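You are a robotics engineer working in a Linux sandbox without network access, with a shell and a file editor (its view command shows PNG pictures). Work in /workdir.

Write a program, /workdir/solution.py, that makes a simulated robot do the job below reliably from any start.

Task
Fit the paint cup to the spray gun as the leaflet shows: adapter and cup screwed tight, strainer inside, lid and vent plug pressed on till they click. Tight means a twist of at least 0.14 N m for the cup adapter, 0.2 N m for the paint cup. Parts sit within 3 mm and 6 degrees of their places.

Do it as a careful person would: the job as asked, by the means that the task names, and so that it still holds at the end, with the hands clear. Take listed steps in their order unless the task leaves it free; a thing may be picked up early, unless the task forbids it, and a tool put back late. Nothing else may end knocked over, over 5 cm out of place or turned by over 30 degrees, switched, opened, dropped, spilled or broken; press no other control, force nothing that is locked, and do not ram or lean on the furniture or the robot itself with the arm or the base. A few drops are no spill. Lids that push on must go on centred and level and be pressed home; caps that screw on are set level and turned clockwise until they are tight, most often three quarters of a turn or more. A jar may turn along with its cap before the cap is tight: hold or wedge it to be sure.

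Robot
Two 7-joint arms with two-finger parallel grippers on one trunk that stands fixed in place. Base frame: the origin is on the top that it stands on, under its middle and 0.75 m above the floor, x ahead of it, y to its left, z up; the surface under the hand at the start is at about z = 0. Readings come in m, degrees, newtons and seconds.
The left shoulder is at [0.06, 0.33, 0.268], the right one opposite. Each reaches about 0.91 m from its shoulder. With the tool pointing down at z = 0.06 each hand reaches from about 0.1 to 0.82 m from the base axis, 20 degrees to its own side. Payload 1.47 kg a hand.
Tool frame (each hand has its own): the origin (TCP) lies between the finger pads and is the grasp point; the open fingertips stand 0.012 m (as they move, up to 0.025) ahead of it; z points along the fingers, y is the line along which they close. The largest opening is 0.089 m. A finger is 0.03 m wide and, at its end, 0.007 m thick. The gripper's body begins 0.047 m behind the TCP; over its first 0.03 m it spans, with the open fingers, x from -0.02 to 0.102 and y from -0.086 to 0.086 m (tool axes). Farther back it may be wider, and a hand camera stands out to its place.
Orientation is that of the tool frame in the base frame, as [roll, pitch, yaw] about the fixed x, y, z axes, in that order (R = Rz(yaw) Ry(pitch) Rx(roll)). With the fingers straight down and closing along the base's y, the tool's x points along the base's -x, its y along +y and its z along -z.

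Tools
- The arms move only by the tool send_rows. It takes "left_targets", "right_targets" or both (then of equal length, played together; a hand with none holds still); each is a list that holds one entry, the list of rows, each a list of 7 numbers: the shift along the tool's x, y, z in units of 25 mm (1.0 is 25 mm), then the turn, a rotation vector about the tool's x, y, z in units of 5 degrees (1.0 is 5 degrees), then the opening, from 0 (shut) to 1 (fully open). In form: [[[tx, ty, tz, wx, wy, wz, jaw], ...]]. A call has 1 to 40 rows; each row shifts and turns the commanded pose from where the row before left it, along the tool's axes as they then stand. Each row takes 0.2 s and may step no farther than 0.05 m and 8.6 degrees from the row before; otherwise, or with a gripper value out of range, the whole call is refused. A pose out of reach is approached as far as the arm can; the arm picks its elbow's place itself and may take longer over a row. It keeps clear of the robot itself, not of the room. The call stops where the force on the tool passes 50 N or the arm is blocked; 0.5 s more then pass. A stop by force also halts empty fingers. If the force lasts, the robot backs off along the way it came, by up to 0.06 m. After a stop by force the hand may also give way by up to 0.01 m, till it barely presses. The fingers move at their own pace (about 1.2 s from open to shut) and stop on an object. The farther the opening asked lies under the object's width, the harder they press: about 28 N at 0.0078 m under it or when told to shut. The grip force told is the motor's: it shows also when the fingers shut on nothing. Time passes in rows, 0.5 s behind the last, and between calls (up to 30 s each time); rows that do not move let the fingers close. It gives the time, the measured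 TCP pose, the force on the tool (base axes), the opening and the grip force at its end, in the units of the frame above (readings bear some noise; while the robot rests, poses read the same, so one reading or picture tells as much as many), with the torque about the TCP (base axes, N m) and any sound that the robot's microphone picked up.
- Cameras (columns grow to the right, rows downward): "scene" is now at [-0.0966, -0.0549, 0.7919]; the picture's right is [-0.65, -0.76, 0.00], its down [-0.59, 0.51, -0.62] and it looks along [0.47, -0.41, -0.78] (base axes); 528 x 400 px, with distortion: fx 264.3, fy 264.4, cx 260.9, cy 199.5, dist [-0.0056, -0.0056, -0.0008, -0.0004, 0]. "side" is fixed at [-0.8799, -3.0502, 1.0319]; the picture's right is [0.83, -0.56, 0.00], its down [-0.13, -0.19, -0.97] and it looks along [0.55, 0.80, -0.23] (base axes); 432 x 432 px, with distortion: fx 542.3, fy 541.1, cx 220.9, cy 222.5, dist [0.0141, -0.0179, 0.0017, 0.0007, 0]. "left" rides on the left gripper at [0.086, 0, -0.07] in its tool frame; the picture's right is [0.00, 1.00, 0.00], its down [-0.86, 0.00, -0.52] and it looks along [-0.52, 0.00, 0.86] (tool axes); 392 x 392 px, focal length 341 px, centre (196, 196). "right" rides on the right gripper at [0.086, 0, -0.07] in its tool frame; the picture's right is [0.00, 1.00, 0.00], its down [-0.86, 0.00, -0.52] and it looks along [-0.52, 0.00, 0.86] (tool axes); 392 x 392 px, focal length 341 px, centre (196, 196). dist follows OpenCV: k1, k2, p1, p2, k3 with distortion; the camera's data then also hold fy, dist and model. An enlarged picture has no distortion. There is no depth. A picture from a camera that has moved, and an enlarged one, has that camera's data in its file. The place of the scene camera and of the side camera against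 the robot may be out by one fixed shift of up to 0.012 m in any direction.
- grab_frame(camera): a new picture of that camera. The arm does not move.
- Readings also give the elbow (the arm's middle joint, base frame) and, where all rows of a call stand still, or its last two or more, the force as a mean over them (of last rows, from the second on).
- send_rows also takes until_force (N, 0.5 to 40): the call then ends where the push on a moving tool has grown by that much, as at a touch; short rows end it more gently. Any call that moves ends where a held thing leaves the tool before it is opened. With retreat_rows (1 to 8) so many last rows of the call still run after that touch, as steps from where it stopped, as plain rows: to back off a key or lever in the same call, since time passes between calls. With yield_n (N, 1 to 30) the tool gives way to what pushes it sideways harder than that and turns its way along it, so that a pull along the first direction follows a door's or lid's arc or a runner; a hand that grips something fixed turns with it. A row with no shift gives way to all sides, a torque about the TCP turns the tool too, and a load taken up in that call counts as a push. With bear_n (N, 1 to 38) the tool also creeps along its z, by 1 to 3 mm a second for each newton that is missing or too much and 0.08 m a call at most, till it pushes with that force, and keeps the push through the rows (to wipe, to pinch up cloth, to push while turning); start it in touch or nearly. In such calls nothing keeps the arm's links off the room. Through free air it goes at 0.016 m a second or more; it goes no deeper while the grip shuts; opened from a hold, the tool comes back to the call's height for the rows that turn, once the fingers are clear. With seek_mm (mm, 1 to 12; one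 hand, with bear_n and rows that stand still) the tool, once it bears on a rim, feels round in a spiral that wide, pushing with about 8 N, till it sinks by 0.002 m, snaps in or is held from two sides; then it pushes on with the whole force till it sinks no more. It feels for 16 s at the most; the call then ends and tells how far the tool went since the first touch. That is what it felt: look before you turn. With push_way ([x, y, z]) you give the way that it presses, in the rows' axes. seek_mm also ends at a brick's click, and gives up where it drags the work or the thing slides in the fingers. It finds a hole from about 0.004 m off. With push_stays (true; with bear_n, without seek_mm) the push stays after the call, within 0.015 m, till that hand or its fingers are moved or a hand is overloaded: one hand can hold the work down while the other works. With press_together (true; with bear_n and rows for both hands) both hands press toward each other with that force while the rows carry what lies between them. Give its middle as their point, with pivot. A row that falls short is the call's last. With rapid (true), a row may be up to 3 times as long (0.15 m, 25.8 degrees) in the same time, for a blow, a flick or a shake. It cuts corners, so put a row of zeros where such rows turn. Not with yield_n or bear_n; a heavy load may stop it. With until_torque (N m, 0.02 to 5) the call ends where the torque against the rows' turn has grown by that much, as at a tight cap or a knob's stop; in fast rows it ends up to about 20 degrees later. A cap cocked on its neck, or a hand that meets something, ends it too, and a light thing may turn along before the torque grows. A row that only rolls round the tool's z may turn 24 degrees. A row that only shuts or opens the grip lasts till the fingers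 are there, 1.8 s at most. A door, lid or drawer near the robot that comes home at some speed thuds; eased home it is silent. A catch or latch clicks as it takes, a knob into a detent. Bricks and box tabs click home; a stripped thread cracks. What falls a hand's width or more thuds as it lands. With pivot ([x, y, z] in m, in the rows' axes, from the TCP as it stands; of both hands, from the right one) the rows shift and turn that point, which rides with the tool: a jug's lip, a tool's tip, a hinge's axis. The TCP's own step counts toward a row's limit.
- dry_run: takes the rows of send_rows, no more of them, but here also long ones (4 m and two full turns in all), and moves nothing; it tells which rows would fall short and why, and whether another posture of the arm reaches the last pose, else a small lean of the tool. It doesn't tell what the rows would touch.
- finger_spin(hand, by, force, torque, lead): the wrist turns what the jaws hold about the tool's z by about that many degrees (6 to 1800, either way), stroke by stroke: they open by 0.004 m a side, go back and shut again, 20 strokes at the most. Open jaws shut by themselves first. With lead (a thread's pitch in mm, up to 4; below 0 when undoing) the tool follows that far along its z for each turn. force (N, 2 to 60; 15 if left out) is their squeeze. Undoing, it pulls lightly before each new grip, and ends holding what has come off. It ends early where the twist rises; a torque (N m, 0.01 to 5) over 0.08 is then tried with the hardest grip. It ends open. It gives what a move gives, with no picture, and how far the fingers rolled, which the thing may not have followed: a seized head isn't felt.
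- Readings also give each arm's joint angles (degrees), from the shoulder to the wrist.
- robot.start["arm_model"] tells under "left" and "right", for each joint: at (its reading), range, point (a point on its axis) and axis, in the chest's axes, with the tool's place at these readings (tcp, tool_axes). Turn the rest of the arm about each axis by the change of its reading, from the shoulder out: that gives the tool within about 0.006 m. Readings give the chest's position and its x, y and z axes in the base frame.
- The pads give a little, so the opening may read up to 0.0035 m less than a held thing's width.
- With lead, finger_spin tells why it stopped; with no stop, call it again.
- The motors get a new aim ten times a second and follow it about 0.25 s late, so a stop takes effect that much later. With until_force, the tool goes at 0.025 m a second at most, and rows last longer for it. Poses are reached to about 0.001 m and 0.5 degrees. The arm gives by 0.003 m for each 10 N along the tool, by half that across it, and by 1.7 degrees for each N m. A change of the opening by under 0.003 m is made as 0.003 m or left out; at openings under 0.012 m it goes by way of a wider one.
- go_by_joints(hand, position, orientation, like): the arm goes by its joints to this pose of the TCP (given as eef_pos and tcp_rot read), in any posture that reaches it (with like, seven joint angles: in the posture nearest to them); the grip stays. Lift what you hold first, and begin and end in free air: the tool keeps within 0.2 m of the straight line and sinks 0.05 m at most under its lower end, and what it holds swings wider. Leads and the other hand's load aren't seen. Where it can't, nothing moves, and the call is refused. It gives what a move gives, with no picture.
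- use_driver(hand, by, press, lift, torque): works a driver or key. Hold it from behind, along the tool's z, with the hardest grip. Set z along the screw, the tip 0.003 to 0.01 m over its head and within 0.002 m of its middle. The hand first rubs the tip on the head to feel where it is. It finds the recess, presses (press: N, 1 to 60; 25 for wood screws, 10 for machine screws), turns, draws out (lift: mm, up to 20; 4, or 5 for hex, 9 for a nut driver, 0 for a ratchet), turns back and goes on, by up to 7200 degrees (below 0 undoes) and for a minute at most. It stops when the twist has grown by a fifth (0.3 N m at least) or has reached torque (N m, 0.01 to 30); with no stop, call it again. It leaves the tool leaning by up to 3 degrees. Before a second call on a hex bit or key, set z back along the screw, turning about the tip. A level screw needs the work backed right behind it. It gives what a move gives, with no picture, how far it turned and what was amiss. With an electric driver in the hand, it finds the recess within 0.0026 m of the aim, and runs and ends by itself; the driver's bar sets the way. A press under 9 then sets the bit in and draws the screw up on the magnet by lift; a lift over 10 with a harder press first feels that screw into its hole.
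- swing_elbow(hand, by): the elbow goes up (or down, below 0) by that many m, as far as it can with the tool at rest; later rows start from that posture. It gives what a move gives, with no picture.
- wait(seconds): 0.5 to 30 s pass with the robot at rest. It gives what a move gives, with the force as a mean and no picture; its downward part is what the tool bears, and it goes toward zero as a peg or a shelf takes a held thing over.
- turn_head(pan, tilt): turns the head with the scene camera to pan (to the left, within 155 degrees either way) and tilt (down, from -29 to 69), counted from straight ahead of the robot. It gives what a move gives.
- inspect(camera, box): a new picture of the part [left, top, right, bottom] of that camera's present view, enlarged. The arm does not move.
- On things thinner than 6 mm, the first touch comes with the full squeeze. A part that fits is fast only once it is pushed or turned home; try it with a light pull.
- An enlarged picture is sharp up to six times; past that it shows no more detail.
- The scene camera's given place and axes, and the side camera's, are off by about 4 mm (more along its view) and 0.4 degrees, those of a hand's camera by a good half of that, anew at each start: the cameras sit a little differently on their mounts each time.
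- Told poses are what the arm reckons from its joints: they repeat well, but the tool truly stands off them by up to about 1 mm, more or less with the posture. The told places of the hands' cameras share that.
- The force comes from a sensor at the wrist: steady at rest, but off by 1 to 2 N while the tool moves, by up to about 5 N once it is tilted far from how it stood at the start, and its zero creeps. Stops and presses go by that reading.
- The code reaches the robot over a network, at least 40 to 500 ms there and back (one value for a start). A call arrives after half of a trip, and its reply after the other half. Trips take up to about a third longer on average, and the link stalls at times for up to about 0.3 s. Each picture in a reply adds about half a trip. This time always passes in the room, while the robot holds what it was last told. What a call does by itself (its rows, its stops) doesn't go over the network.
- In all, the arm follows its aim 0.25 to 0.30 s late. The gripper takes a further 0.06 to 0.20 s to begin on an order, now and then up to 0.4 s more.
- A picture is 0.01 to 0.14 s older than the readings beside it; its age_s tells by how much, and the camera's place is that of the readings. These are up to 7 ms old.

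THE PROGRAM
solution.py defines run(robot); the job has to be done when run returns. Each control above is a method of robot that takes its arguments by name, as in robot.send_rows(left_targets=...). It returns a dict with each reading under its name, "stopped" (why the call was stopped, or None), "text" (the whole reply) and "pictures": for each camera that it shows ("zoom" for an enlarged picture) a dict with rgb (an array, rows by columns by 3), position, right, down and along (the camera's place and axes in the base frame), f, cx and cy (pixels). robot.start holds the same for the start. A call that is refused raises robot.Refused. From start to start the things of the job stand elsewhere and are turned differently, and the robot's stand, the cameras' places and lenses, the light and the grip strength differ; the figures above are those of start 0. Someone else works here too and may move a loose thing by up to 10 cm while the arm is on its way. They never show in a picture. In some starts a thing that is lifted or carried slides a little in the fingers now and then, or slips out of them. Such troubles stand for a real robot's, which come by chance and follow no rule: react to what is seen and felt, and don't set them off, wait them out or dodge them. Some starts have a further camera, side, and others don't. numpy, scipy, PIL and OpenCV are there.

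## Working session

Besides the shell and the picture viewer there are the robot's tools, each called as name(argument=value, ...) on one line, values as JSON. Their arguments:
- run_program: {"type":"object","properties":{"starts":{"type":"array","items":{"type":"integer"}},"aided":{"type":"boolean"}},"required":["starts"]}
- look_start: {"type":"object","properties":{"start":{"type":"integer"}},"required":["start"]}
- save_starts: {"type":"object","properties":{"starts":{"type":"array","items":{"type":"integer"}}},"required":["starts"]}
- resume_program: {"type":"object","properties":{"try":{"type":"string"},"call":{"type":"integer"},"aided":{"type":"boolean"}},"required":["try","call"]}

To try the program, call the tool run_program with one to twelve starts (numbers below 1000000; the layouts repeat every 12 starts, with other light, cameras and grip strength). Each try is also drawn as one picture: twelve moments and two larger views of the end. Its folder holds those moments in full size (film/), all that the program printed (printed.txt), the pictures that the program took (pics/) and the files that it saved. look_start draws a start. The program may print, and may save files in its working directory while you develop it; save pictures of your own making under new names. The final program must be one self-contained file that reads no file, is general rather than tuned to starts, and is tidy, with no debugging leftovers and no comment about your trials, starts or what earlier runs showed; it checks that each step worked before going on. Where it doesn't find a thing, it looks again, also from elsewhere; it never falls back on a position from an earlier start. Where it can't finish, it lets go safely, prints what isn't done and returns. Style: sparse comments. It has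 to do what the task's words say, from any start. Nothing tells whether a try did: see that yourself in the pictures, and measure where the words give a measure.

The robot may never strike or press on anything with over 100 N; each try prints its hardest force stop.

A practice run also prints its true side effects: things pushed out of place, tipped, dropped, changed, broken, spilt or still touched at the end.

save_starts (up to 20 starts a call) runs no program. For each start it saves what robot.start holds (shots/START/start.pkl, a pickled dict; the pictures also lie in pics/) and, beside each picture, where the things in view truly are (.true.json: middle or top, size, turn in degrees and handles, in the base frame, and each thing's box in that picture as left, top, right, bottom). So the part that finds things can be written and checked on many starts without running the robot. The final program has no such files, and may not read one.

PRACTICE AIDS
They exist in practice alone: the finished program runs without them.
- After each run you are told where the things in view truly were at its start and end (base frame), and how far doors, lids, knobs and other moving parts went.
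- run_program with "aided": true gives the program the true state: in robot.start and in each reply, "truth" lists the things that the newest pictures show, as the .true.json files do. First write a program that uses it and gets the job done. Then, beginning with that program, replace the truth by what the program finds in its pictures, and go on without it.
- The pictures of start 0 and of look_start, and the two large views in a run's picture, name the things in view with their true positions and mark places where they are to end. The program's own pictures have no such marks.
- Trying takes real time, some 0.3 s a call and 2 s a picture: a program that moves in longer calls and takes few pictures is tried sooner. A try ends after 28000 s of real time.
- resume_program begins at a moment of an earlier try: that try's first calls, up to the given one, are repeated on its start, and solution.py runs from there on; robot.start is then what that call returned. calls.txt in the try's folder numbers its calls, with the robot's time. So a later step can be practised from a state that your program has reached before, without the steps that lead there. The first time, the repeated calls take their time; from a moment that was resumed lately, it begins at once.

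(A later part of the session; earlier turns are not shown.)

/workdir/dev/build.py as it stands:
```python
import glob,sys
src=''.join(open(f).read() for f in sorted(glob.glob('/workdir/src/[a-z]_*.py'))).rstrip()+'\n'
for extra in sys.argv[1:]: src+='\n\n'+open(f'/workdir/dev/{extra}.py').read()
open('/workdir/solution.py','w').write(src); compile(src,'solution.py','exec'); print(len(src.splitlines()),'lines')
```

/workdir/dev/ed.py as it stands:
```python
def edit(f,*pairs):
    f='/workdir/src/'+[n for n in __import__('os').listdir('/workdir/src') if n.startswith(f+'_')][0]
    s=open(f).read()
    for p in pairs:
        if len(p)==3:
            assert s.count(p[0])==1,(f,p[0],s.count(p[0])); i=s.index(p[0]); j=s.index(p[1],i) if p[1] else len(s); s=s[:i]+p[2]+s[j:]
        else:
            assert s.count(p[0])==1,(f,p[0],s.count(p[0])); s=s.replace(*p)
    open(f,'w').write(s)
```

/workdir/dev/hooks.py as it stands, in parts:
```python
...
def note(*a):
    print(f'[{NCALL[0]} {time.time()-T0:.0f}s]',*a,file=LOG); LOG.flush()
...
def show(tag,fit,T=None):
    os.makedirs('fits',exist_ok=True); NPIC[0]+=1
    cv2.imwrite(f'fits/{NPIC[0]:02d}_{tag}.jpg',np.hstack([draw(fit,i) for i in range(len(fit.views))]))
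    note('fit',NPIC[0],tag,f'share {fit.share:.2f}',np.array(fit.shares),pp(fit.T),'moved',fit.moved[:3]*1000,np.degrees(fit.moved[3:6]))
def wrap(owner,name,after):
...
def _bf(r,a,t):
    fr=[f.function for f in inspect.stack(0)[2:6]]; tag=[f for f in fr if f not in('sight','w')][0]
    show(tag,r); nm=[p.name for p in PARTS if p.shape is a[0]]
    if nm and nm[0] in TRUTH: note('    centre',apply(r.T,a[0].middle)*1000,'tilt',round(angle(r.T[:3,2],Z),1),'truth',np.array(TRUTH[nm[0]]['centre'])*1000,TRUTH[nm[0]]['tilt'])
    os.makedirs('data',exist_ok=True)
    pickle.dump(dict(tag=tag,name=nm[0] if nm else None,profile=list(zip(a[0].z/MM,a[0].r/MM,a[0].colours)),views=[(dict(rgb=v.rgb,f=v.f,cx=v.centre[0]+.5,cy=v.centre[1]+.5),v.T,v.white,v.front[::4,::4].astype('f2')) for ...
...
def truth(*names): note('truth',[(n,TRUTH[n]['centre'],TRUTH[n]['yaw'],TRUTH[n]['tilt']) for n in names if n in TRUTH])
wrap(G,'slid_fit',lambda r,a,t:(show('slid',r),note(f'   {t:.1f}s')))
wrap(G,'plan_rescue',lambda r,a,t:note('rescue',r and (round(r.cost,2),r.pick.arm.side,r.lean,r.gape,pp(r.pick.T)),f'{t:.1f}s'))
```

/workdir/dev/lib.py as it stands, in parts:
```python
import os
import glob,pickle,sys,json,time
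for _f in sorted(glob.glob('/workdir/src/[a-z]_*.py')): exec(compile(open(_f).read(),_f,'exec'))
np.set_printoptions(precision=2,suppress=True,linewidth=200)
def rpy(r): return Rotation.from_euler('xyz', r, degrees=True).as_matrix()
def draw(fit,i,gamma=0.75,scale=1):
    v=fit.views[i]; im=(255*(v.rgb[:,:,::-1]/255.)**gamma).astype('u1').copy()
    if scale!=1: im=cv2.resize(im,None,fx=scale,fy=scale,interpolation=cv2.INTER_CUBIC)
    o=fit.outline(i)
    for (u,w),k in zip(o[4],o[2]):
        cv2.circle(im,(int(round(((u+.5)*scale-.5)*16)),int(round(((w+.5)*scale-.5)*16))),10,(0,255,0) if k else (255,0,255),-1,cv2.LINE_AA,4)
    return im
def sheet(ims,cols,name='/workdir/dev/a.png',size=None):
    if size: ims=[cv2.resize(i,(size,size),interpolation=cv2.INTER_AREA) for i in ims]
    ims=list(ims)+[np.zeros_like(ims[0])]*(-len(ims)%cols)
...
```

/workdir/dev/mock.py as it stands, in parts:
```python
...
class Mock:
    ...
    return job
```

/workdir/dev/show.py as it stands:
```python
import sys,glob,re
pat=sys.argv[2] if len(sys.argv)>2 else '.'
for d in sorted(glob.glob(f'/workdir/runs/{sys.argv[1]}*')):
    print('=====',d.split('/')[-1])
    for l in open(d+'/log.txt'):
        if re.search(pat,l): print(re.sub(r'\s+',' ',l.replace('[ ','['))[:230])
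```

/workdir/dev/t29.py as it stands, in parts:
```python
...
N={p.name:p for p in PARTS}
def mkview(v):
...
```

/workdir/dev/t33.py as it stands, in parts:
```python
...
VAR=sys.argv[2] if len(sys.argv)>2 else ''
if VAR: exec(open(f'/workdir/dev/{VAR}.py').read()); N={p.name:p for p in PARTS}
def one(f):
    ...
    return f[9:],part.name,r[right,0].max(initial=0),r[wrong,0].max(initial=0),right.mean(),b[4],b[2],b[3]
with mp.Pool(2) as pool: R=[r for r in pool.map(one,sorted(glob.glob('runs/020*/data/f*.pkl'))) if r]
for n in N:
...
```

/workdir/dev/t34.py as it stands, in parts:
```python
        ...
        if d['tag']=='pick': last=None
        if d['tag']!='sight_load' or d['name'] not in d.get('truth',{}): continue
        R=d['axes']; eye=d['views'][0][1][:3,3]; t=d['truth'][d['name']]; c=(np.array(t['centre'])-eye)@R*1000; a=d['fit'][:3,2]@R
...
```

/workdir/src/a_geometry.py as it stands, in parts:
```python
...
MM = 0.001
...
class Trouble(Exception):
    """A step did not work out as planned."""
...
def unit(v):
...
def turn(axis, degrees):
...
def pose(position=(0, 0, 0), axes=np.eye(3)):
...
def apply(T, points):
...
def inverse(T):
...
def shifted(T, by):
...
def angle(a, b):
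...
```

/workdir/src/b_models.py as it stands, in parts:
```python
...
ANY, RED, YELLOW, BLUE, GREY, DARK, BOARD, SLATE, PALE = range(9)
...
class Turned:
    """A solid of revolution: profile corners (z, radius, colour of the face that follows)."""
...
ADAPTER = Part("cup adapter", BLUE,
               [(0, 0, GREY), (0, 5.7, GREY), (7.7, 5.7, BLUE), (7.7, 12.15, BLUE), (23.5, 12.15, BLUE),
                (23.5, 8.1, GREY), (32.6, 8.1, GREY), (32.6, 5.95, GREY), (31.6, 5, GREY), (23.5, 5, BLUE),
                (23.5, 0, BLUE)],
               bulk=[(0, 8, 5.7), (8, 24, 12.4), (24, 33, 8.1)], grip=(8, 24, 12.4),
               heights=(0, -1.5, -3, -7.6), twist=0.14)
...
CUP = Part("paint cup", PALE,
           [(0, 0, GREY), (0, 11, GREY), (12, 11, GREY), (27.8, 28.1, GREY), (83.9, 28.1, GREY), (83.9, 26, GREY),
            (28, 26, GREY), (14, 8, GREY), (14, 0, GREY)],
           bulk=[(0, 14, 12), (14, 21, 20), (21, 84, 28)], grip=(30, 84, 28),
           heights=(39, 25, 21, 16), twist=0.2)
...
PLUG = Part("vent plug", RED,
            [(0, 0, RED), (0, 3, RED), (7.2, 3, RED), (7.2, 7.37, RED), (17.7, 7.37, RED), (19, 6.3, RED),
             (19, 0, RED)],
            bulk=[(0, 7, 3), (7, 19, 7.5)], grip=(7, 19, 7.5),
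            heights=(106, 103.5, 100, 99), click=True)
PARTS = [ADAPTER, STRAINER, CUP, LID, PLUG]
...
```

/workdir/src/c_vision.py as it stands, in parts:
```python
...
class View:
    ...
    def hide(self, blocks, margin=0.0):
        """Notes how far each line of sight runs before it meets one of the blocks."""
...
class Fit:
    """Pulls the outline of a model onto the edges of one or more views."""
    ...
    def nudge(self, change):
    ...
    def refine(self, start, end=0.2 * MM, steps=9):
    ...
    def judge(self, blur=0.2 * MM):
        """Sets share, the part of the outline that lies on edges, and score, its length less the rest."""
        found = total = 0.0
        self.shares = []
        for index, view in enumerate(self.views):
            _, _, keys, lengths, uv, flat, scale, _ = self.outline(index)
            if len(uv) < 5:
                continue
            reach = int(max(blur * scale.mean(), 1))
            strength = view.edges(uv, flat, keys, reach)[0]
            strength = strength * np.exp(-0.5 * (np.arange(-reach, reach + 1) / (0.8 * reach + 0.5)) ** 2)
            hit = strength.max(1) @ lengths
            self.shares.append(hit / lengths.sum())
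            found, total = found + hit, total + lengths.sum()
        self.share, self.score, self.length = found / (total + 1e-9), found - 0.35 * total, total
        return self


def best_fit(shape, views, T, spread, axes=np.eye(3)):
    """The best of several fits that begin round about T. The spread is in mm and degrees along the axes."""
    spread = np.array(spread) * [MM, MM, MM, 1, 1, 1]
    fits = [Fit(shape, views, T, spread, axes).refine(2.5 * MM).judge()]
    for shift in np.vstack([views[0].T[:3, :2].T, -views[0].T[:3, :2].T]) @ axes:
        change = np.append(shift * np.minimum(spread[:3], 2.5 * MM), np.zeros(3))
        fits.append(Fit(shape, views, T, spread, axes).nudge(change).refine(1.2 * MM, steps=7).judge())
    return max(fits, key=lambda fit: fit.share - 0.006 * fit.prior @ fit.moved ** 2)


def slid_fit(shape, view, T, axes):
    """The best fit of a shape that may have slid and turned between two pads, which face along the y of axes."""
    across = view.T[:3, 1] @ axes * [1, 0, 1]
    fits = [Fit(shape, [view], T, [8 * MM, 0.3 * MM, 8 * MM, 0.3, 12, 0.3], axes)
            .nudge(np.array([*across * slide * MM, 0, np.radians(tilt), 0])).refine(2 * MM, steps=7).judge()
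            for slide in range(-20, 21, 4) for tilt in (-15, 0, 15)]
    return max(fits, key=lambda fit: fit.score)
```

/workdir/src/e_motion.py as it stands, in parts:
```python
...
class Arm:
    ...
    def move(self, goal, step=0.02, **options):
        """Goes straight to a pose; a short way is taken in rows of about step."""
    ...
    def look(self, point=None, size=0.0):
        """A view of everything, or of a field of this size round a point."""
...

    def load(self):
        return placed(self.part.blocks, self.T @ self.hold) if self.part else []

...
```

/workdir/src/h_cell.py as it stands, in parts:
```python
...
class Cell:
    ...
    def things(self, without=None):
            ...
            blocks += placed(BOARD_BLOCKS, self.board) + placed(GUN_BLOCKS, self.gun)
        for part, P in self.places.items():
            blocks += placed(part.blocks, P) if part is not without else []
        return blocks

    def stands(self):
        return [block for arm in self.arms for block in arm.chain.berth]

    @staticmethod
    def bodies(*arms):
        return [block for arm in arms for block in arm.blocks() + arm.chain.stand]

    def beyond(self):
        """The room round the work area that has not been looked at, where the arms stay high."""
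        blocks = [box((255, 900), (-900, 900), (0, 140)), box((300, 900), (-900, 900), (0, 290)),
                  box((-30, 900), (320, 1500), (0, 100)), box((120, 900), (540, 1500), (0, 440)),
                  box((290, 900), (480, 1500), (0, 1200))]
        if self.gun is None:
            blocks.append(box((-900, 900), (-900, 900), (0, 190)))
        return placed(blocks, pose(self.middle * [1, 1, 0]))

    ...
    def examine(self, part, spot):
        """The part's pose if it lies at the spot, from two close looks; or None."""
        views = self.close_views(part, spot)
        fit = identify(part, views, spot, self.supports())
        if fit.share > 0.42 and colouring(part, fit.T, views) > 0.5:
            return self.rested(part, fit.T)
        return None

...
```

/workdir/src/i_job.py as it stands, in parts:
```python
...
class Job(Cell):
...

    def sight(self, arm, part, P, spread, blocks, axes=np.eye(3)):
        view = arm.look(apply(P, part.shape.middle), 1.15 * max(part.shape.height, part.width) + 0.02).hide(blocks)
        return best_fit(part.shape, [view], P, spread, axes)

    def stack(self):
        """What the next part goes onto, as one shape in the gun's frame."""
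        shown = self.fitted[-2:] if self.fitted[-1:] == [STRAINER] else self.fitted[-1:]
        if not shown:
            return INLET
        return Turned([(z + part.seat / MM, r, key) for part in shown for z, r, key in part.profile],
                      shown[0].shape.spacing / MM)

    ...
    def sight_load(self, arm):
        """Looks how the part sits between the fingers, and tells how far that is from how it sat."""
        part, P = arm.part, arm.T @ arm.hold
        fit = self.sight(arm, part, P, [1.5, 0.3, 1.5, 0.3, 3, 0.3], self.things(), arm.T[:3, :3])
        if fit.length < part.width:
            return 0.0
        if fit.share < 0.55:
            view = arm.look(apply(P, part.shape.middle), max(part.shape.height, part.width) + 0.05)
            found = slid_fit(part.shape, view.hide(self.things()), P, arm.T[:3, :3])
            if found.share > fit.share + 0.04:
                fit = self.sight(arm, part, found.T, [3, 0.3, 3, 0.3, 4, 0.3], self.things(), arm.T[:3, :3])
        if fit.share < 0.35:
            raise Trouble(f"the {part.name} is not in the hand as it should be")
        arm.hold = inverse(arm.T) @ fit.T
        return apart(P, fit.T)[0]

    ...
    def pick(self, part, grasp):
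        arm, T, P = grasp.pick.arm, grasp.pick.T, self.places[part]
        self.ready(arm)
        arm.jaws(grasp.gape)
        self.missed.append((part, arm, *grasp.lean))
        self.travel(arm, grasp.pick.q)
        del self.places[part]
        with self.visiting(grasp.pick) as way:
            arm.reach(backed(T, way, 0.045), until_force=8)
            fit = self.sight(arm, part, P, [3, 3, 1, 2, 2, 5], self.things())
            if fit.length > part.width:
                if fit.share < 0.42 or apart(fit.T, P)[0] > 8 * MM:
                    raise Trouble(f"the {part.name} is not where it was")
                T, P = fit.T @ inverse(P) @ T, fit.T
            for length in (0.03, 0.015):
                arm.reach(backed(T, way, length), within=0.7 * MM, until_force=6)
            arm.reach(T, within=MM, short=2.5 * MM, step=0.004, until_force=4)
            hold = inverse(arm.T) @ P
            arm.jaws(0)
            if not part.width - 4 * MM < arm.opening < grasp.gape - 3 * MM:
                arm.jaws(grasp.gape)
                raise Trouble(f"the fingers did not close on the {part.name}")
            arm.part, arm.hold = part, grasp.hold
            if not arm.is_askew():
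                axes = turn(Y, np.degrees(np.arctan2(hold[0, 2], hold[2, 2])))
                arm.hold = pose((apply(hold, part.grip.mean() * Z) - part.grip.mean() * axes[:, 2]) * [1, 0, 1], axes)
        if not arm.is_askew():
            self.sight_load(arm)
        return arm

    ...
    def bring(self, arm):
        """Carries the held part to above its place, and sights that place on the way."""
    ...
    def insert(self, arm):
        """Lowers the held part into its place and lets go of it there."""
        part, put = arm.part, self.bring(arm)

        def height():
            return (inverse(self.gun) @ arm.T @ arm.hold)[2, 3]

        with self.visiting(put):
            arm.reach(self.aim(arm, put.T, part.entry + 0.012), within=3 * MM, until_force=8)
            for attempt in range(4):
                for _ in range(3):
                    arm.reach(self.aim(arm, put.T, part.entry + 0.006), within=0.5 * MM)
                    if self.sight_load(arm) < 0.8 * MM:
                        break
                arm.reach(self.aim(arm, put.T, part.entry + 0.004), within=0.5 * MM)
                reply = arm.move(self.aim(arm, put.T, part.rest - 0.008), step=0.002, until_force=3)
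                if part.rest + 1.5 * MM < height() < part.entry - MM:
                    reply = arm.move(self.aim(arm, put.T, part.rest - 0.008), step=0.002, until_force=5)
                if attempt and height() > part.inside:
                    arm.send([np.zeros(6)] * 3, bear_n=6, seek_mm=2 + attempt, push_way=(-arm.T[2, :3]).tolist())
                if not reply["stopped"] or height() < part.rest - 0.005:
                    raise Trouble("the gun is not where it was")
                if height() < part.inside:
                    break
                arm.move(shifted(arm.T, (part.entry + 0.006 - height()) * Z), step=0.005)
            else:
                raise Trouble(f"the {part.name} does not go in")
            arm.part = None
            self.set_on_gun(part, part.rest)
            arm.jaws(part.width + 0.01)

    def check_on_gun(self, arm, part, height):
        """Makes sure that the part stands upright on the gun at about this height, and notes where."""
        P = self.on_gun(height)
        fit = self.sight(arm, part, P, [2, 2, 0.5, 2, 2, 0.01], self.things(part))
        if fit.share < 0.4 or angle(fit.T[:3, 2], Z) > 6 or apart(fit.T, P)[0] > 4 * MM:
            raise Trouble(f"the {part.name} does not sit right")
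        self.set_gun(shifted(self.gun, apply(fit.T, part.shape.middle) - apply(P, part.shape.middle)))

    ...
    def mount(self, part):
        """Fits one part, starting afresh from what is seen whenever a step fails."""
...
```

View /workdir/dev/a.png

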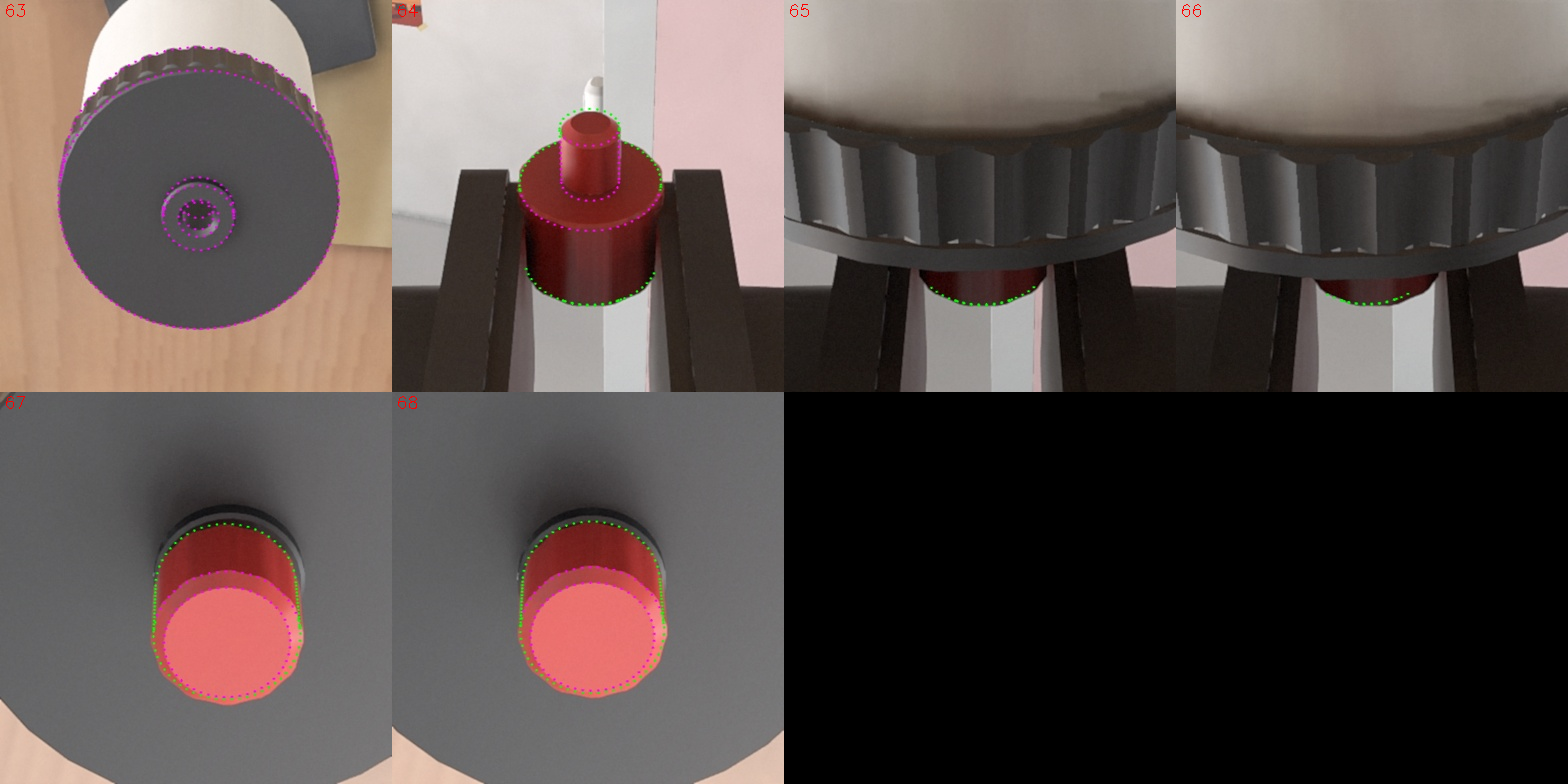

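```bash
cd /workdir && cat > dev/t35.py <<'EOF'
exec(open('/workdir/dev/t29.py').read().split("if __name__")[0])
for run in sorted(glob.glob('runs/020*')):
    out=[]
    for f in sorted(glob.glob(run+'/data/f*.pkl')):
        d=pickle.load(open(f,'rb'))
        if d['tag']!='sight_stack': continue
        z=max(p[0] for p in d['profile']); top=apply(d['fit'],z*MM*Z); nm={0:None,38:'cup adapter',25:'cup adapter',100:'paint cup',106:'cup lid'}[min((0,25,38,100,106),key=lambda h:abs(h-z))]
        if nm and nm in d['truth']: out.append(f"{f[-6:-4]} {nm[-4:]} {((top-d['truth'][nm]['centre'])*1000)[:2].round(1)} d{np.linalg.norm(top-d['views'][0][1][:3,3])*1000:.0f}")
    print(run[9:],*out,sep=' | ')
for n in (63,65,66,67):
    d=pickle.load(open(f'runs/020_start5/data/f{n}.pkl','rb')); print(n,[(k,v['centre'],v['yaw']) for k,v in d['truth'].items() if 'lid' in k or 'gun' in k or k=='paint cup'])
EOF
python dev/t35.py
```

```text
start0 | 17 pter [-0.7 -0. ] d179 | 25 pter [-0.2 -0.2] d163 | 35  cup [ 0. -0.] d157
start1 | 17 pter [-0.8 -0.7] d175 | 25 pter [-0.1 -0. ] d163 | 33  cup [ 0.2 -0.4] d156 | 45  lid [ 1.3 -3.1] d159 | 47  lid [-0.4  0.1] d158
start10 | 20 pter [-0.5  0.2] d215 | 28 pter [ 0.8 -0.6] d233 | 38  cup [0.  0.5] d132 | 60  lid [-0.3  0.3] d162
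start11
start2 | 17 pter [-0.1 -0.4] d176 | 25 pter [-0.  -0.5] d167 | 33  cup [0.1 0.5] d142
start3 | 17 pter [-0.4  1.1] d179 | 25 pter [0.2 0.1] d167 | 33  cup [-0.3 -0.6] d172 | 41  lid [-0.5 -0.8] d162
start4 | 17 pter [-0.1  0.1] d177 | 27 pter [-0.6 -0.2] d239 | 35  cup [ 0.6 -0.3] d148
start5 | 21 pter [-1.3 -1.6] d164 | 43 pter [-1. -1.] d232 | 51  cup [0.1 0.6] d157 | 63  lid [-0.9 -0.3] d271
start7
start8 | 47 pter [-0.2 -0.1] d164 | 55 pter [-0.3  0.5] d231 | 63  cup [0.3 0. ] d157 | 73  lid [ 0.2 -0.4] d159
start9
63 [('spray gun', [0.33, -0.269, 0.098], 106.0), ('paint cup', [0.335, -0.284, 0.234], 132.0), ('spray gun board', [0.249, -0.274, 0.015], -94.0), ('cup lid', [0.335, -0.284, 0.275], 79.0), ('spray gun leaflet', [0.648, -0.25, 0.133], -90.0)]
65 [('spray gun', [0.33, -0.269, 0.098], 106.0), ('paint cup', [0.335, -0.284, 0.234], 132.0), ('spray gun board', [0.249, -0.274, 0.015], -94.0), ('cup lid', [0.335, -0.284, 0.275], 79.0), ('spray gun leaflet', [0.648, -0.25, 0.133], -90.0)]
66 [('spray gun', [0.33, -0.269, 0.098], 106.0), ('paint cup', [0.335, -0.284, 0.234], 132.0), ('spray gun board', [0.249, -0.274, 0.015], -94.0), ('cup lid', [0.335, -0.284, 0.275], 79.0), ('spray gun leaflet', [0.648, -0.25, 0.133], -90.0)]
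67 [('spray gun', [0.333, -0.27, 0.098], 106.0), ('paint cup', [0.337, -0.285, 0.234], 132.0), ('spray gun board', [0.249, -0.274, 0.015], -94.0), ('cup lid', [0.337, -0.285, 0.275], 79.0), ('spray gun leaflet', [0.648, -0.25, 0.133], -90.0)]
```

```bash
cd /workdir && python - <<'EOF'
exec(open('dev/ed.py').read())
edit('c',('def slid_fit(',None,'''def held_fit(shape, view, T, tool):
    """The fit of a shape held between pads that face along the tool's y: as it sat, or else slid and turned."""
    def axes_along(direction):
        y = tool[:3, 1]
        x = unit(np.cross(y, direction) + 1e-3 * tool[:3, 0])
        return np.array([x, y, np.cross(x, y)]).T

    sight, falling = axes_along(apply(T, shape.middle) - view.eye), axes_along(-Z)
    fits = [Fit(shape, [view], T, [8 * MM / 4, 0.3 * MM, 8 * MM, 0.3, 9, 0.3], falling)
            .nudge(np.append(sight[:, 0] @ falling * slide * MM, np.radians([0, tilt, 0]))).refine(1.5 * MM).judge()
            for slide in range(-15, 16, 3) for tilt in (-12, 0, 12)]
    slid, kept = max(fits, key=Fit.merit), best_fit(shape, [view], T, [0.8, 0.3, 0.25, 0.3, 1.5, 0.3], sight)
    return slid if slid.merit() > kept.merit() + 0.03 else kept


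'''),
("    return max(fits, key=lambda fit: fit.share - 0.006 * fit.prior @ fit.moved ** 2)","    return max(fits, key=Fit.merit)"),
("""        self.share, self.score, self.length = found / (total + 1e-9), found - 0.35 * total, total
        return self
""","""        self.share, self.score, self.length = found / (total + 1e-9), found - 0.35 * total, total
        return self

    def merit(self):
        return self.share - 0.006 * self.prior @ self.moved ** 2
"""),("8 * MM / 4","2 * MM"))
EOF
cat > dev/t36.py <<'EOF'
# in-hand benchmark with simulated slides
exec(open('/workdir/dev/t29.py').read().split("if __name__")[0])
import multiprocessing as mp
cv2.setNumThreads(1)
for VAR in sys.argv[2:]: exec(open(f'/workdir/dev/{VAR}.py').read()); N={p.name:p for p in PARTS}
def one(f):
    d=pickle.load(open(f,'rb'))
    if d['name'] not in N or str(PARTS.index(N[d['name']])) not in sys.argv[1] or d['tag']!='sight_load' or d['name'] not in d['truth']: return
    part=N[d['name']]; m=part.shape; t=np.array(d['truth'][d['name']]['centre']); ax=d['axes']; v=mkview(d['views'][0]); P=d['fit']; tool=pose((0,0,0),ax)
    e=apply(P,m.middle)-t; u=unit(t-v.eye); P=shifted(P,-u*(e@u))
    if np.linalg.norm(e)>2.5*MM:
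        if part is not ADAPTER: return
        P=Fit(m,[v],P,[.3*MM]*3+[.3,5,.3],ax).refine(1.5*MM).T
    if Fit(m,[v],P,np.ones(6)).judge().length<part.width: return
    rng=np.random.default_rng(int(f[-6:-4])); g=unit(-Z+ax[:,1]*ax[2,1]); out=[]
    for k in range(3):
        sh=ax@(rng.normal(0,.4 if k==0 else 1,3)*[1,.3,1])*MM; tl=rng.normal(0,1)
        if k: sh=sh+g*rng.uniform(0,9)*MM*(rng.random()<.8); tl=rng.normal(0,6)
        c=pose(apply(P,m.middle)); Q=shifted(c@pose(axes=turn(ax[:,1],tl))@inverse(c)@P,-sh)
        fit=held_fit(m,v,Q,tool); er=(fit.T[:3,3]-P[:3,3])*1000; ec=(apply(fit.T,m.middle)-apply(P,m.middle))*1000
        out.append((np.linalg.norm(er-P[:3,2]*(er@P[:3,2])),abs(er@P[:3,2]),angle(fit.T[:3,2],P[:3,2]),fit.share,fit.prior[2]<1e5))
    return f[9:],part.name,np.array(out)
with mp.Pool(2) as pool: R=[r for r in pool.map(one,sorted(glob.glob('runs/020*/data/f*.pkl'))) if r]
for n in N:
    rr=[r for r in R if r[1]==n]
    if not rr: continue
    a=np.array([r[2] for r in rr]); q=lambda x:np.quantile(x,[.5,.9,1]).round(1)
    print(n,len(a),'share',np.quantile(a[...,3],[0,.5]),'| still: lat',q(a[:,0,0]),'ax',q(a[:,0,1]),'tilt',q(a[:,0,2]),'slid%.2f'%a[:,0,4].mean(),'| slid: lat',q(a[:,1:,0]),'ax',q(a[:,1:,1]),'tilt',q(a[:,1:,2]))
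    print('    ',[(r[0].replace('/data/','').replace('.pkl','')[5:],r[2][:,0].round(1).tolist()) for r in sorted(rr,key=lambda r:-r[2][:,0].max())[:4]])
EOF
export OMP_NUM_THREADS=1 OPENBLAS_NUM_THREADS=1; time python dev/t36.py 01234
```

```text
cup adapter 48 share [0.45 0.62] | still: lat [0.2 0.7 1.4] ax [0.2 0.5 0.9] tilt [0.2 0.9 2.3] slid0.06 | slid: lat [0.4 0.8 1.5] ax [0.5 1.  1.5] tilt [0.2 1.  3.1]
     [('4f11', [1.0, 1.5, 1.4]), ('0f08', [1.4, 1.4, 1.2]), ('1f10', [0.0, 1.4, 0.4]), ('8f26', [0.4, 1.4, 0.3])]
paint strainer 31 share [0.65 0.81] | still: lat [0.3 1.  2.5] ax [0.3 0.8 3. ] tilt [0.3 0.5 7. ] slid0.16 | slid: lat [0.5 1.4 2.9] ax [0.6 2.  4. ] tilt [0.3 3.1 7. ]
     [('3f18', [0.2, 2.9, 0.1]), ('3f15', [2.5, 1.0, 1.0]), ('1f19', [0.1, 2.4, 0.8]), ('4f15', [0.3, 2.2, 0.4])]
paint cup 32 share [0.51 0.79] | still: lat [0.2 0.5 1. ] ax [0.5 0.7 1. ] tilt [0.1 0.2 0.6] slid0.31 | slid: lat [0.2 0.5 1.1] ax [0.4 0.8 2.7] tilt [0.  0.2 0.6]
     [('8f53', [1.0, 1.1, 0.9]), ('0f27', [0.6, 0.6, 0.6]), ('8f56', [0.1, 0.6, 0.4]), ('0f23', [0.5, 0.5, 0.5])]
cup lid 32 share [0.73 0.83] | still: lat [0.2 0.5 1.1] ax [0.2 0.5 0.7] tilt [0.3 0.8 1.1] slid0.06 | slid: lat [0.2 0.9 1.4] ax [0.4 0.8 1. ] tilt [0.1 0.5 1.4]
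     [('4f33', [0.2, 1.4, 1.3]), ('4f37', [1.1, 1.1, 1.2]), ('2f31', [0.2, 1.0, 1.0]), ('8f64', [0.2, 0.5, 0.9])]
vent plug 25 share [0.41 0.77] | still: lat [0.2 0.5 0.6] ax [0.2 0.5 0.6] tilt [0.3 0.7 1.5] slid0.12 | slid: lat [0.4 0.7 2.1] ax [0.3 0.7 1.8] tilt [0.1 1.5 7.4]
     [('5f66', [0.5, 0.8, 2.1]), ('5f64', [0.2, 1.6, 0.1]), ('3f40', [0.0, 0.9, 0.4]), ('4f41', [0.2, 0.6, 0.8])]
real	3m10.854s
user	5m56.849s
sys	0m0.619s
```

```bash
cd /workdir && python - <<'EOF'
exec(open('dev/ed.py').read())
edit('b',('''               [(0, 0, GREY), (0, 5.7, GREY), (7.7, 5.7, BLUE)''','''               bulk=[(0, 8, 5.7)''','''               [(0, 0, GREY), (0, 5.7, GREY), (7.7, 5.7, BLUE), (7.7, 12.25, BLUE), (23.4, 12.25, BLUE),
                (23.4, 7.7, GREY), (32.4, 8, GREY), (32.4, 5.85, GREY), (31.6, 5, GREY), (23.4, 5, BLUE),
                (23.4, 0, BLUE)],
'''),
('''            [(0, 0, RED), (0, 3, RED)''','''            bulk=[(0, 7, 3)''','''            [(0, 0, RED), (0, 2, RED), (1, 3, RED), (7.2, 3, RED), (7.2, 7.4, RED), (17.9, 7.4, RED), (19, 6.5, RED),
             (19, 0, RED)],
'''))
EOF
export OMP_NUM_THREADS=1 OPENBLAS_NUM_THREADS=1; time python dev/t36.py 04; python dev/t33.py 04
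```

```text
cup adapter 48 share [0.56 0.67] | still: lat [0.2 0.6 0.9] ax [0.2 0.5 0.6] tilt [0.3 0.7 1.6] slid0.06 | slid: lat [0.3 0.7 1.5] ax [0.4 0.9 1.4] tilt [0.3 1.1 1.9]
     [('4f10', [0.2, 1.4, 1.5]), ('4f11', [0.9, 1.0, 1.0]), ('10f06', [0.8, 0.9, 0.9]), ('5f12', [0.2, 0.8, 0.2])]
vent plug 25 share [0.42 0.82] | still: lat [0.9 1.9 2.2] ax [1.2 1.7 2.1] tilt [0.9 2.4 3.4] slid0.68 | slid: lat [0.9 2.  2.2] ax [1.2 1.6 2.1] tilt [1.3 3.  7.4]
     [('5f66', [0.6, 0.8, 2.2]), ('5f61', [2.2, 2.0, 2.1]), ('10f58', [2.0, 2.0, 2.0]), ('5f62', [1.9, 2.0, 2.0])]
cup adapter 48 share min/med 0.59 0.67 wrong med/max 0.49 0.66 margin q [0.02 0.08 0.21] basin 0.51 along -0.50 sd 0.62 tilt rms 0.5
     [('10f06', 0.68, 0.66), ('8f27', 0.61, 0.54), ('8f13', 0.61, 0.54), ('8f21', 0.62, 0.55)]
vent plug 25 share min/med 0.00 0.82 wrong med/max 0.73 0.77 margin q [-0.74 -0.65  0.09] basin 0.54 along 1.89 sd 0.92 tilt rms 1.5
     [('1f43', 0.0, 0.74), ('10f58', 0.0, 0.72), ('3f39', 0.0, 0.71), ('4f41', 0.0, 0.57)]
real	1m28.942s
user	2m43.277s
sys	0m0.248s
```

```bash
cd /workdir && cat > dev/t37.py <<'EOF'
exec(open('/workdir/dev/t29.py').read().split("if __name__")[0])
def load(name):
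    D=[]
    for f in sorted(glob.glob('runs/020*/data/f*.pkl')):
        d=pickle.load(open(f,'rb'))
        if d['name']!=name or d['tag']!='sight_load' or name not in d['truth']: continue
        m=N[name].shape; t=np.array(d['truth'][name]['centre']); v=mkview(d['views'][0]); P=d['fit']; e=apply(P,m.middle)-t; u=unit(t-v.eye)
        if np.linalg.norm(e)<2*MM and Fit(m,[v],P,np.ones(6)).judge().length>N[name].width*1.5: D.append((v,shifted(P,-u*(e@u)),d['axes'],u))
    return D
def test(D,prof):
    m=Turned(prof); r=[]
    for v,P,ax,u in D:
        f=Fit(m,[v],P,[5*MM,.3*MM,5*MM,.3,6,.3],ax).refine(.6*MM).judge(); r.append(((apply(f.T,m.middle)-apply(P,m.middle))@u*1000,f.share,angle(f.T[:3,2],P[:3,2])))
    r=np.array(r); return 'along %.2f sd %.2f share %.3f tilt %.1f'%(r[:,0].mean(),r[:,0].std(),r[:,1].mean(),r[:,2].mean())
D=load('vent plug')
pl=lambda a,b,c,e,g,h,i:[(a,0,RED),(a,b,RED),(a+1,c,RED),(e,c,RED),(e,g,RED),(h,g,RED),(19,i,RED),(19,0,RED)]
for p in [(0,2,3,7.2,7.4,17.9,6.5),(0,2,3,7.2,7.3,17.9,6.4),(.3,2,2.9,7.2,7.3,17.8,6.3),(.3,2,2.95,7.2,7.37,17.7,6.3),(.3,1.9,2.9,7.3,7.25,17.9,6.3),(0,2,2.9,7.2,7.25,17.8,6.25),(.4,2,2.9,7.4,7.3,17.9,6.3),(.2,2,2.9,7.2,7.3,18,6.3)]: print(p,test(D,pl(*p)))
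D=load('paint strainer')
st=lambda a,b,c,e,g,h,i:[(a,0,GREY),(a,b,GREY),(c,b,YELLOW),(c,e,YELLOW),(g,e,YELLOW),(g,h,YELLOW),(i,h,YELLOW),(i,0,YELLOW)]
for p in [(1,4.45,19.1,6.75,20.4,5.45,32.5),(.8,4.4,19.1,6.75,20.6,5.45,32.5),(.8,4.4,19.1,6.8,20.7,5.5,32.5),(.6,4.4,19.2,6.8,20.7,5.5,32.6),(.8,4.4,19.2,6.7,20.7,5.4,32.4)]: print(p,test(D,st(*p)))
EOF
python dev/t37.py
```

```text
(0, 2, 3, 7.2, 7.4, 17.9, 6.5) along 1.76 sd 0.61 share 0.821 tilt 1.2
(0, 2, 3, 7.2, 7.3, 17.9, 6.4) along 0.50 sd 0.58 share 0.815 tilt 0.9
(0.3, 2, 2.9, 7.2, 7.3, 17.8, 6.3) along -0.60 sd 0.59 share 0.829 tilt 0.8
(0.3, 2, 2.95, 7.2, 7.37, 17.7, 6.3) along -0.22 sd 0.61 share 0.837 tilt 0.7
(0.3, 1.9, 2.9, 7.3, 7.25, 17.9, 6.3) along -0.90 sd 0.55 share 0.812 tilt 1.0
(0, 2, 2.9, 7.2, 7.25, 17.8, 6.25) along -0.99 sd 0.65 share 0.820 tilt 0.3
(0.4, 2, 2.9, 7.4, 7.3, 17.9, 6.3) along -0.94 sd 0.60 share 0.829 tilt 1.1
(0.2, 2, 2.9, 7.2, 7.3, 18, 6.3) along -0.20 sd 0.68 share 0.819 tilt 0.9
(1, 4.45, 19.1, 6.75, 20.4, 5.45, 32.5) along 0.06 sd 1.65 share 0.789 tilt 0.4
(0.8, 4.4, 19.1, 6.75, 20.6, 5.45, 32.5) along -0.02 sd 1.79 share 0.792 tilt 0.4
(0.8, 4.4, 19.1, 6.8, 20.7, 5.5, 32.5) along 0.62 sd 1.90 share 0.793 tilt 0.5
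(0.6, 4.4, 19.2, 6.8, 20.7, 5.5, 32.6) along 0.45 sd 2.17 share 0.789 tilt 0.6
(0.8, 4.4, 19.2, 6.7, 20.7, 5.4, 32.4) along -1.10 sd 1.55 share 0.786 tilt 0.5
```

```bash
cd /workdir && python - <<'EOF'
exec(open('dev/ed.py').read())
edit('b',('''            [(0, 0, RED), (0, 2, RED)''','''            bulk=[(0, 7, 3)''','''            [(0.2, 0, RED), (0.2, 2, RED), (1.2, 2.95, RED), (7.2, 2.95, RED), (7.2, 7.37, RED), (17.7, 7.37, RED),
             (19, 6.3, RED), (19, 0, RED)],
'''))
edit('i',('''    def sight(self, arm, part, P, spread''','''    def stack(self)''','''    @staticmethod
    def close_up(arm, part, P, blocks):
        return arm.look(apply(P, part.shape.middle), 1.15 * max(part.shape.height, part.width) + 0.022).hide(blocks)

'''),
('''        fit = self.sight(arm, part, P, [1.5, 0.3, 1.5''','''        if fit.share < 0.35:
            raise Trouble(f"the {part.name} is not in the hand''','''        fit = held_fit(part.shape, self.close_up(arm, part, P, self.things()), P, arm.T)
        if fit.length < part.width:
            return 0.0
'''),
("fit = self.sight(arm, part, P, [3, 3, 1, 2, 2, 5], self.things())","fit = best_fit(part.shape, [self.close_up(arm, part, P, self.things())], P, [3, 3, 0.7, 2, 2, 5])"),
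("fit = self.sight(arm, part, P, [2, 2, 0.5, 2, 2, 0.01], self.things(part))","fit = best_fit(part.shape, [self.close_up(arm, part, P, self.things(part))], P, [2, 2, 0.5, 2, 2, 0.01])"),
('''                if not reply["stopped"] or height() < part.rest - 0.005:''','''            else:
                raise Trouble(f"the {part.name} does not go in")''','''                if not reply["stopped"]:
                    raise Trouble("the gun is not where it was")
                if lowest < height() < part.inside:
                    break
                if not lowest < height() < part.entry + MM:
                    arm.trust_touch(part.entry - height())
                arm.move(shifted(arm.T, (part.entry + 0.006 - height()) * Z), step=0.005)
'''),
('''        part, put = arm.part, self.bring(arm)

''','''        part, put = arm.part, self.bring(arm)
        lowest = part.rest - min(0.55 * (part.entry - part.rest), 0.005)

'''))
edit('d',('''    def load(self):''','''    def trust_touch(self, rise):
        """Notes that the load is this much higher than it seemed, which is an error along the line of sight."""
        way = unit(apply(self.hold, self.part.shape.middle) - self.mount[:3, 3])
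        way = way if abs(way @ self.T[2, :3]) > 0.5 else self.T[2, :3]
        self.hold = shifted(self.hold, way * np.clip(rise, -0.006, 0.006) / (way @ self.T[2, :3]))

    def load(self):'''))
edit('h',("if fit.share > 0.42 and colouring","if fit.share > (0.55 if part is CUP else 0.42) and colouring"))
s=open('dev/hooks.py').read()
s=s.replace("wrap(G,'slid_fit',lambda r,a,t:(show('slid',r),note(f'   {t:.1f}s')))","""def _hf(r,a,t):
    show('held'+('_slid' if r.prior[2]<1e5 else ''),r); nm=[p.name for p in PARTS if p.shape is a[0]][0]
    if nm in TRUTH: note('    err',(apply(r.T,a[0].middle)-TRUTH[nm]['centre'])*1000,'tilt',round(angle(r.T[:3,2],Z),1),TRUTH[nm]['tilt'],f'{t:.1f}s')
    pickle.dump(dict(tag='sight_load',name=nm,views=[(dict(rgb=v.rgb,f=v.f,cx=v.centre[0]+.5,cy=v.centre[1]+.5),v.T,v.white,v.front[::4,::4].astype('f2')) for v in [a[1]]],T=a[2],axes=a[3][:3,:3],fit=r.T,truth=dict(TRUTH)),open(f'data/f{NPIC[0]:02d}.pkl','wb'))
wrap(G,'held_fit',_hf)
wrap(Arm,'trust_touch',lambda r,a,t:note('trust_touch',a[1]*1000))""")
s=s.replace("tag=[f for f in fr if f not in('sight','w')][0]\n","tag=[f for f in fr if f not in('sight','w')][0]\n    if tag=='held_fit': return\n")
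s=s.replace("note('    centre',apply(r.T,a[0].middle)*1000,'tilt',round(angle(r.T[:3,2],Z),1),'truth',np.array(TRUTH[nm[0]]['centre'])*1000,TRUTH[nm[0]]['tilt'])","note('    err',(apply(r.T,a[0].middle)-TRUTH[nm[0]]['centre'])*1000,'tilt',round(angle(r.T[:3,2],Z),1),TRUTH[nm[0]]['tilt'])")
open('dev/hooks.py','w').write(s)
EOF
grep -n "self.sight(" src/*; python dev/show.py 020 'id_cup' | awk '{print $1,$2,$4,$7}' | tr '\n' ' '; python dev/build.py hooks; cat dev/t13.py | head -30
```

```text
===== 020_start0   [59 87s] 3 0.80 ===== 020_start1   [59 85s] 3 0.78 ===== 020_start10   [117 181s] 2 0.71 ===== 020_start11   [56 83s] 3 0.74 ===== 020_start2   [54 83s] 3 0.75 ===== 020_start3   [56 76s] 3 0.74 ===== 020_start4   [59 85s] 3 0.80 [247 436s] 23 0.80 ===== 020_start5   [64 95s] 3 0.34 [75 112s] 4 0.38 [89 135s] 5 0.06 [111 164s] 6 0.26 [163 226s] 7 0.40 [356 579s] 27 0.39 [367 591s] 28 0.38 [374 599s] 29 0.33 [407 632s] 30 0.27 [427 653s] 31 0.07 [436 663s] 32 0.33 [468 695s] 33 0.26 [476 704s] 34 0.31 [488 716s] 35 0.01 [510 742s] 36 0.36 [534 767s] 37 0.30 [566 799s] 38 0.22 [587 821s] 39 0.80 ===== 020_start7   [56 75s] 3 0.82 ===== 020_start8   [57 77s] 3 0.83 ===== 020_start9   [69 100s] 3 0.77 1993 lines
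exec(open('/workdir/dev/mock.py').read())
def d(r): return r and f'{r.cost:.2f} {r.pick.arm.side} {"SKEW " if abs(r.hold[1,2])>.1 else ""}lean {r.lean[0]:.0f} spin {r.lean[1]:.0f} hold {r.hold[:3,3]*1000} gape {r.gape*1000:.0f} pick {r.pick.cost:.2f} tilt {angle(r.pick.T[:3,2],-Z):.0f}'
def fetch(job,part,verbose=True):
    for k in range(4):
        t=time.time(); g=job.plan(part,spun(job.on_gun(part.rest)),MOUNTING_LEANS)
        if verbose: print(part.name[-7:],round(angle(job.places[part][:3,2],Z)),d(g),f'{time.time()-t:.1f}s')
        if g: return k,g.cost
        t=time.time(); g=job.plan_relay(part)
        if verbose: print('   relay',d(g),f'{time.time()-t:.1f}s')
        if not g: return None
        P=job.places.pop(part); put=plan_put(g.pick.arm,part,g.hold,g.goals,job.obstacles(g.pick.arm),g.gape)
        job.places[part]=put.T@g.hold if put else P
        if verbose: print('   to',(inverse(job.board)@job.places[part])[:3,3]*1000)
if __name__=='__main__':
 for f in sys.argv[2:]:
  for run in sorted(glob.glob(f'runs/{f}*')):
    n=int(run.split('start')[1]); st=sorted(glob.glob(run+'/s*.pkl'),key=lambda s:int(s.split('/s')[-1][:-4]))[0]
    job=load_job(n,st); print('==',run)
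    for k,part in enumerate(PARTS):
        if part not in job.places: print('missing',part.name); continue
        if str(k) in sys.argv[1]: fetch(job,part)
        job.fitted.append(part); job.set_on_gun(part,part.seat)Traceback (most recent call last):
  File "<stdin>", line 32, in <module>
  File "<string>", line 8, in edit
AssertionError: ('/workdir/src/d_arm.py', '    def load(self):', 0)
```

```bash
cd /workdir && python - <<'EOF'
exec(open('dev/ed.py').read())
edit('e',('''    def load(self):''','''    def trust_touch(self, rise):
        """Notes that the load is this much higher than it seemed, which is an error along the line of sight."""
        way = unit(apply(self.hold, self.part.shape.middle) - self.mount[:3, 3])
        way = way if abs(way @ self.T[2, :3]) > 0.5 else self.T[2, :3]
        self.hold = shifted(self.hold, way * np.clip(rise, -0.006, 0.006) / (way @ self.T[2, :3]))

    def load(self):'''))
edit('h',("if fit.share > 0.42 and colouring","if fit.share > (0.55 if part is CUP else 0.42) and colouring"))
s=open('dev/hooks.py').read()
s=s.replace("wrap(G,'slid_fit',lambda r,a,t:(show('slid',r),note(f'   {t:.1f}s')))","""def _hf(r,a,t):
    show('held'+('_slid' if r.prior[2]<1e5 else ''),r); nm=[p.name for p in PARTS if p.shape is a[0]][0]
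    if nm in TRUTH: note('    err',(apply(r.T,a[0].middle)-TRUTH[nm]['centre'])*1000,'tilt',round(angle(r.T[:3,2],Z),1),TRUTH[nm]['tilt'],f'{t:.1f}s')
    pickle.dump(dict(tag='sight_load',name=nm,views=[(dict(rgb=v.rgb,f=v.f,cx=v.centre[0]+.5,cy=v.centre[1]+.5),v.T,v.white,v.front[::4,::4].astype('f2')) for v in [a[1]]],T=a[2],axes=a[3][:3,:3],fit=r.T,truth=dict(TRUTH)),open(f'data/f{NPIC[0]:02d}.pkl','wb'))
wrap(G,'held_fit',_hf)
wrap(Arm,'trust_touch',lambda r,a,t:note('trust_touch',a[1]*1000))""")
s=s.replace("tag=[f for f in fr if f not in('sight','w')][0]\n","tag=[f for f in fr if f not in('sight','w')][0]\n    if tag=='held_fit': return\n")
s=s.replace("note('    centre',apply(r.T,a[0].middle)*1000,'tilt',round(angle(r.T[:3,2],Z),1),'truth',np.array(TRUTH[nm[0]]['centre'])*1000,TRUTH[nm[0]]['tilt'])","note('    err',(apply(r.T,a[0].middle)-TRUTH[nm[0]]['centre'])*1000,'tilt',round(angle(r.T[:3,2],Z),1),TRUTH[nm[0]]['tilt'])")
open('dev/hooks.py','w').write(s)
EOF
python dev/build.py hooks; grep -n "trust_touch\|held_fit" solution.py | head; sed -n '/def insert/,/def check_on_gun/p' src/i_job.py; cat dev/mock.py | head -60
```

```text
2005 lines
584:def held_fit(shape, view, T, tool):
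875:    def trust_touch(self, rise):
1572:        fit = held_fit(part.shape, self.close_up(arm, part, P, self.things()), P, arm.T)
1749:                    arm.trust_touch(part.entry - height())
1963:    if tag=='held_fit': return
2003:wrap(G,'held_fit',_hf)
2004:wrap(Arm,'trust_touch',lambda r,a,t:note('trust_touch',a[1]*1000))
    def insert(self, arm):
        """Lowers the held part into its place and lets go of it there."""
        part, put = arm.part, self.bring(arm)
        lowest = part.rest - min(0.55 * (part.entry - part.rest), 0.005)

        def height():
            return (inverse(self.gun) @ arm.T @ arm.hold)[2, 3]

        with self.visiting(put):
            arm.reach(self.aim(arm, put.T, part.entry + 0.012), within=3 * MM, until_force=8)
            for attempt in range(4):
                for _ in range(3):
                    arm.reach(self.aim(arm, put.T, part.entry + 0.006), within=0.5 * MM)
                    if self.sight_load(arm) < 0.8 * MM:
                        break
                arm.reach(self.aim(arm, put.T, part.entry + 0.004), within=0.5 * MM)
                reply = arm.move(self.aim(arm, put.T, part.rest - 0.008), step=0.002, until_force=3)
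                if part.rest + 1.5 * MM < height() < part.entry - MM:
                    reply = arm.move(self.aim(arm, put.T, part.rest - 0.008), step=0.002, until_force=5)
                if attempt and height() > part.inside:
                    arm.send([np.zeros(6)] * 3, bear_n=6, seek_mm=2 + attempt, push_way=(-arm.T[2, :3]).tolist())
                if not reply["stopped"]:
                    raise Trouble("the gun is not where it was")
                if lowest < height() < part.inside:
                    break
                if not lowest < height() < part.entry + MM:
                    arm.trust_touch(part.entry - height())
                arm.move(shifted(arm.T, (part.entry + 0.006 - height()) * Z), step=0.005)
            else:
                raise Trouble(f"the {part.name} does not go in")
            arm.part = None
            self.set_on_gun(part, part.rest)
            arm.jaws(part.width + 0.01)

    def check_on_gun(self, arm, part, height):
exec(open('/workdir/dev/lib.py').read())
class Mock:
    class Refused(Exception): pass
    def __init__(s,i):
        s.start=pickle.load(open(f'/workdir/shots/{i}/start.pkl','rb')); s.r={k:v for k,v in s.start.items() if k.startswith(('left_','right_'))}; s.r.update(stopped=None,text=''); s.n=0
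    def go_by_joints(s,hand,position,orientation,like):
        s.n+=1; s.r.update({hand+'_eef_pos':position,hand+'_tcp_rot':orientation,hand+'_joint angles':like}); return dict(s.r)
    def wait(s,seconds): return dict(s.r)
def load_job(start,state):
    job=Job(Mock(start%12)); d=pickle.load(open(state,'rb')); N={p.name:p for p in PARTS}; N[None]=None
    job.middle,job.board,job.gun=d['middle'],d['board'],d['gun']; job.places={N[k]:v for k,v in d['places'].items()}; job.fitted=[N[k] for k in d['fitted']]
    for a in job.arms: a.q=job.park(a); a.T=a.chain.forward(a.q)[0][0]
    for p in job.fitted: job.set_on_gun(p,p.seat)
    return job
```

```bash
cd /workdir && python - <<'EOF'
exec(open('dev/ed.py').read())
edit('e',("way * np.clip(rise, -0.006, 0.006) / (way","way * rise / (way"))
edit('i',("if not lowest < height() < part.entry + MM:","if abs(part.entry - height()) < 7 * MM and not lowest < height() < part.entry + MM:"))
EOF
python dev/build.py hooks; df -h /workdir | tail -1; du -sh runs
```

```text
2005 lines
/dev/vda        252G  2.4G   79G   3% /
1006M	runs
```

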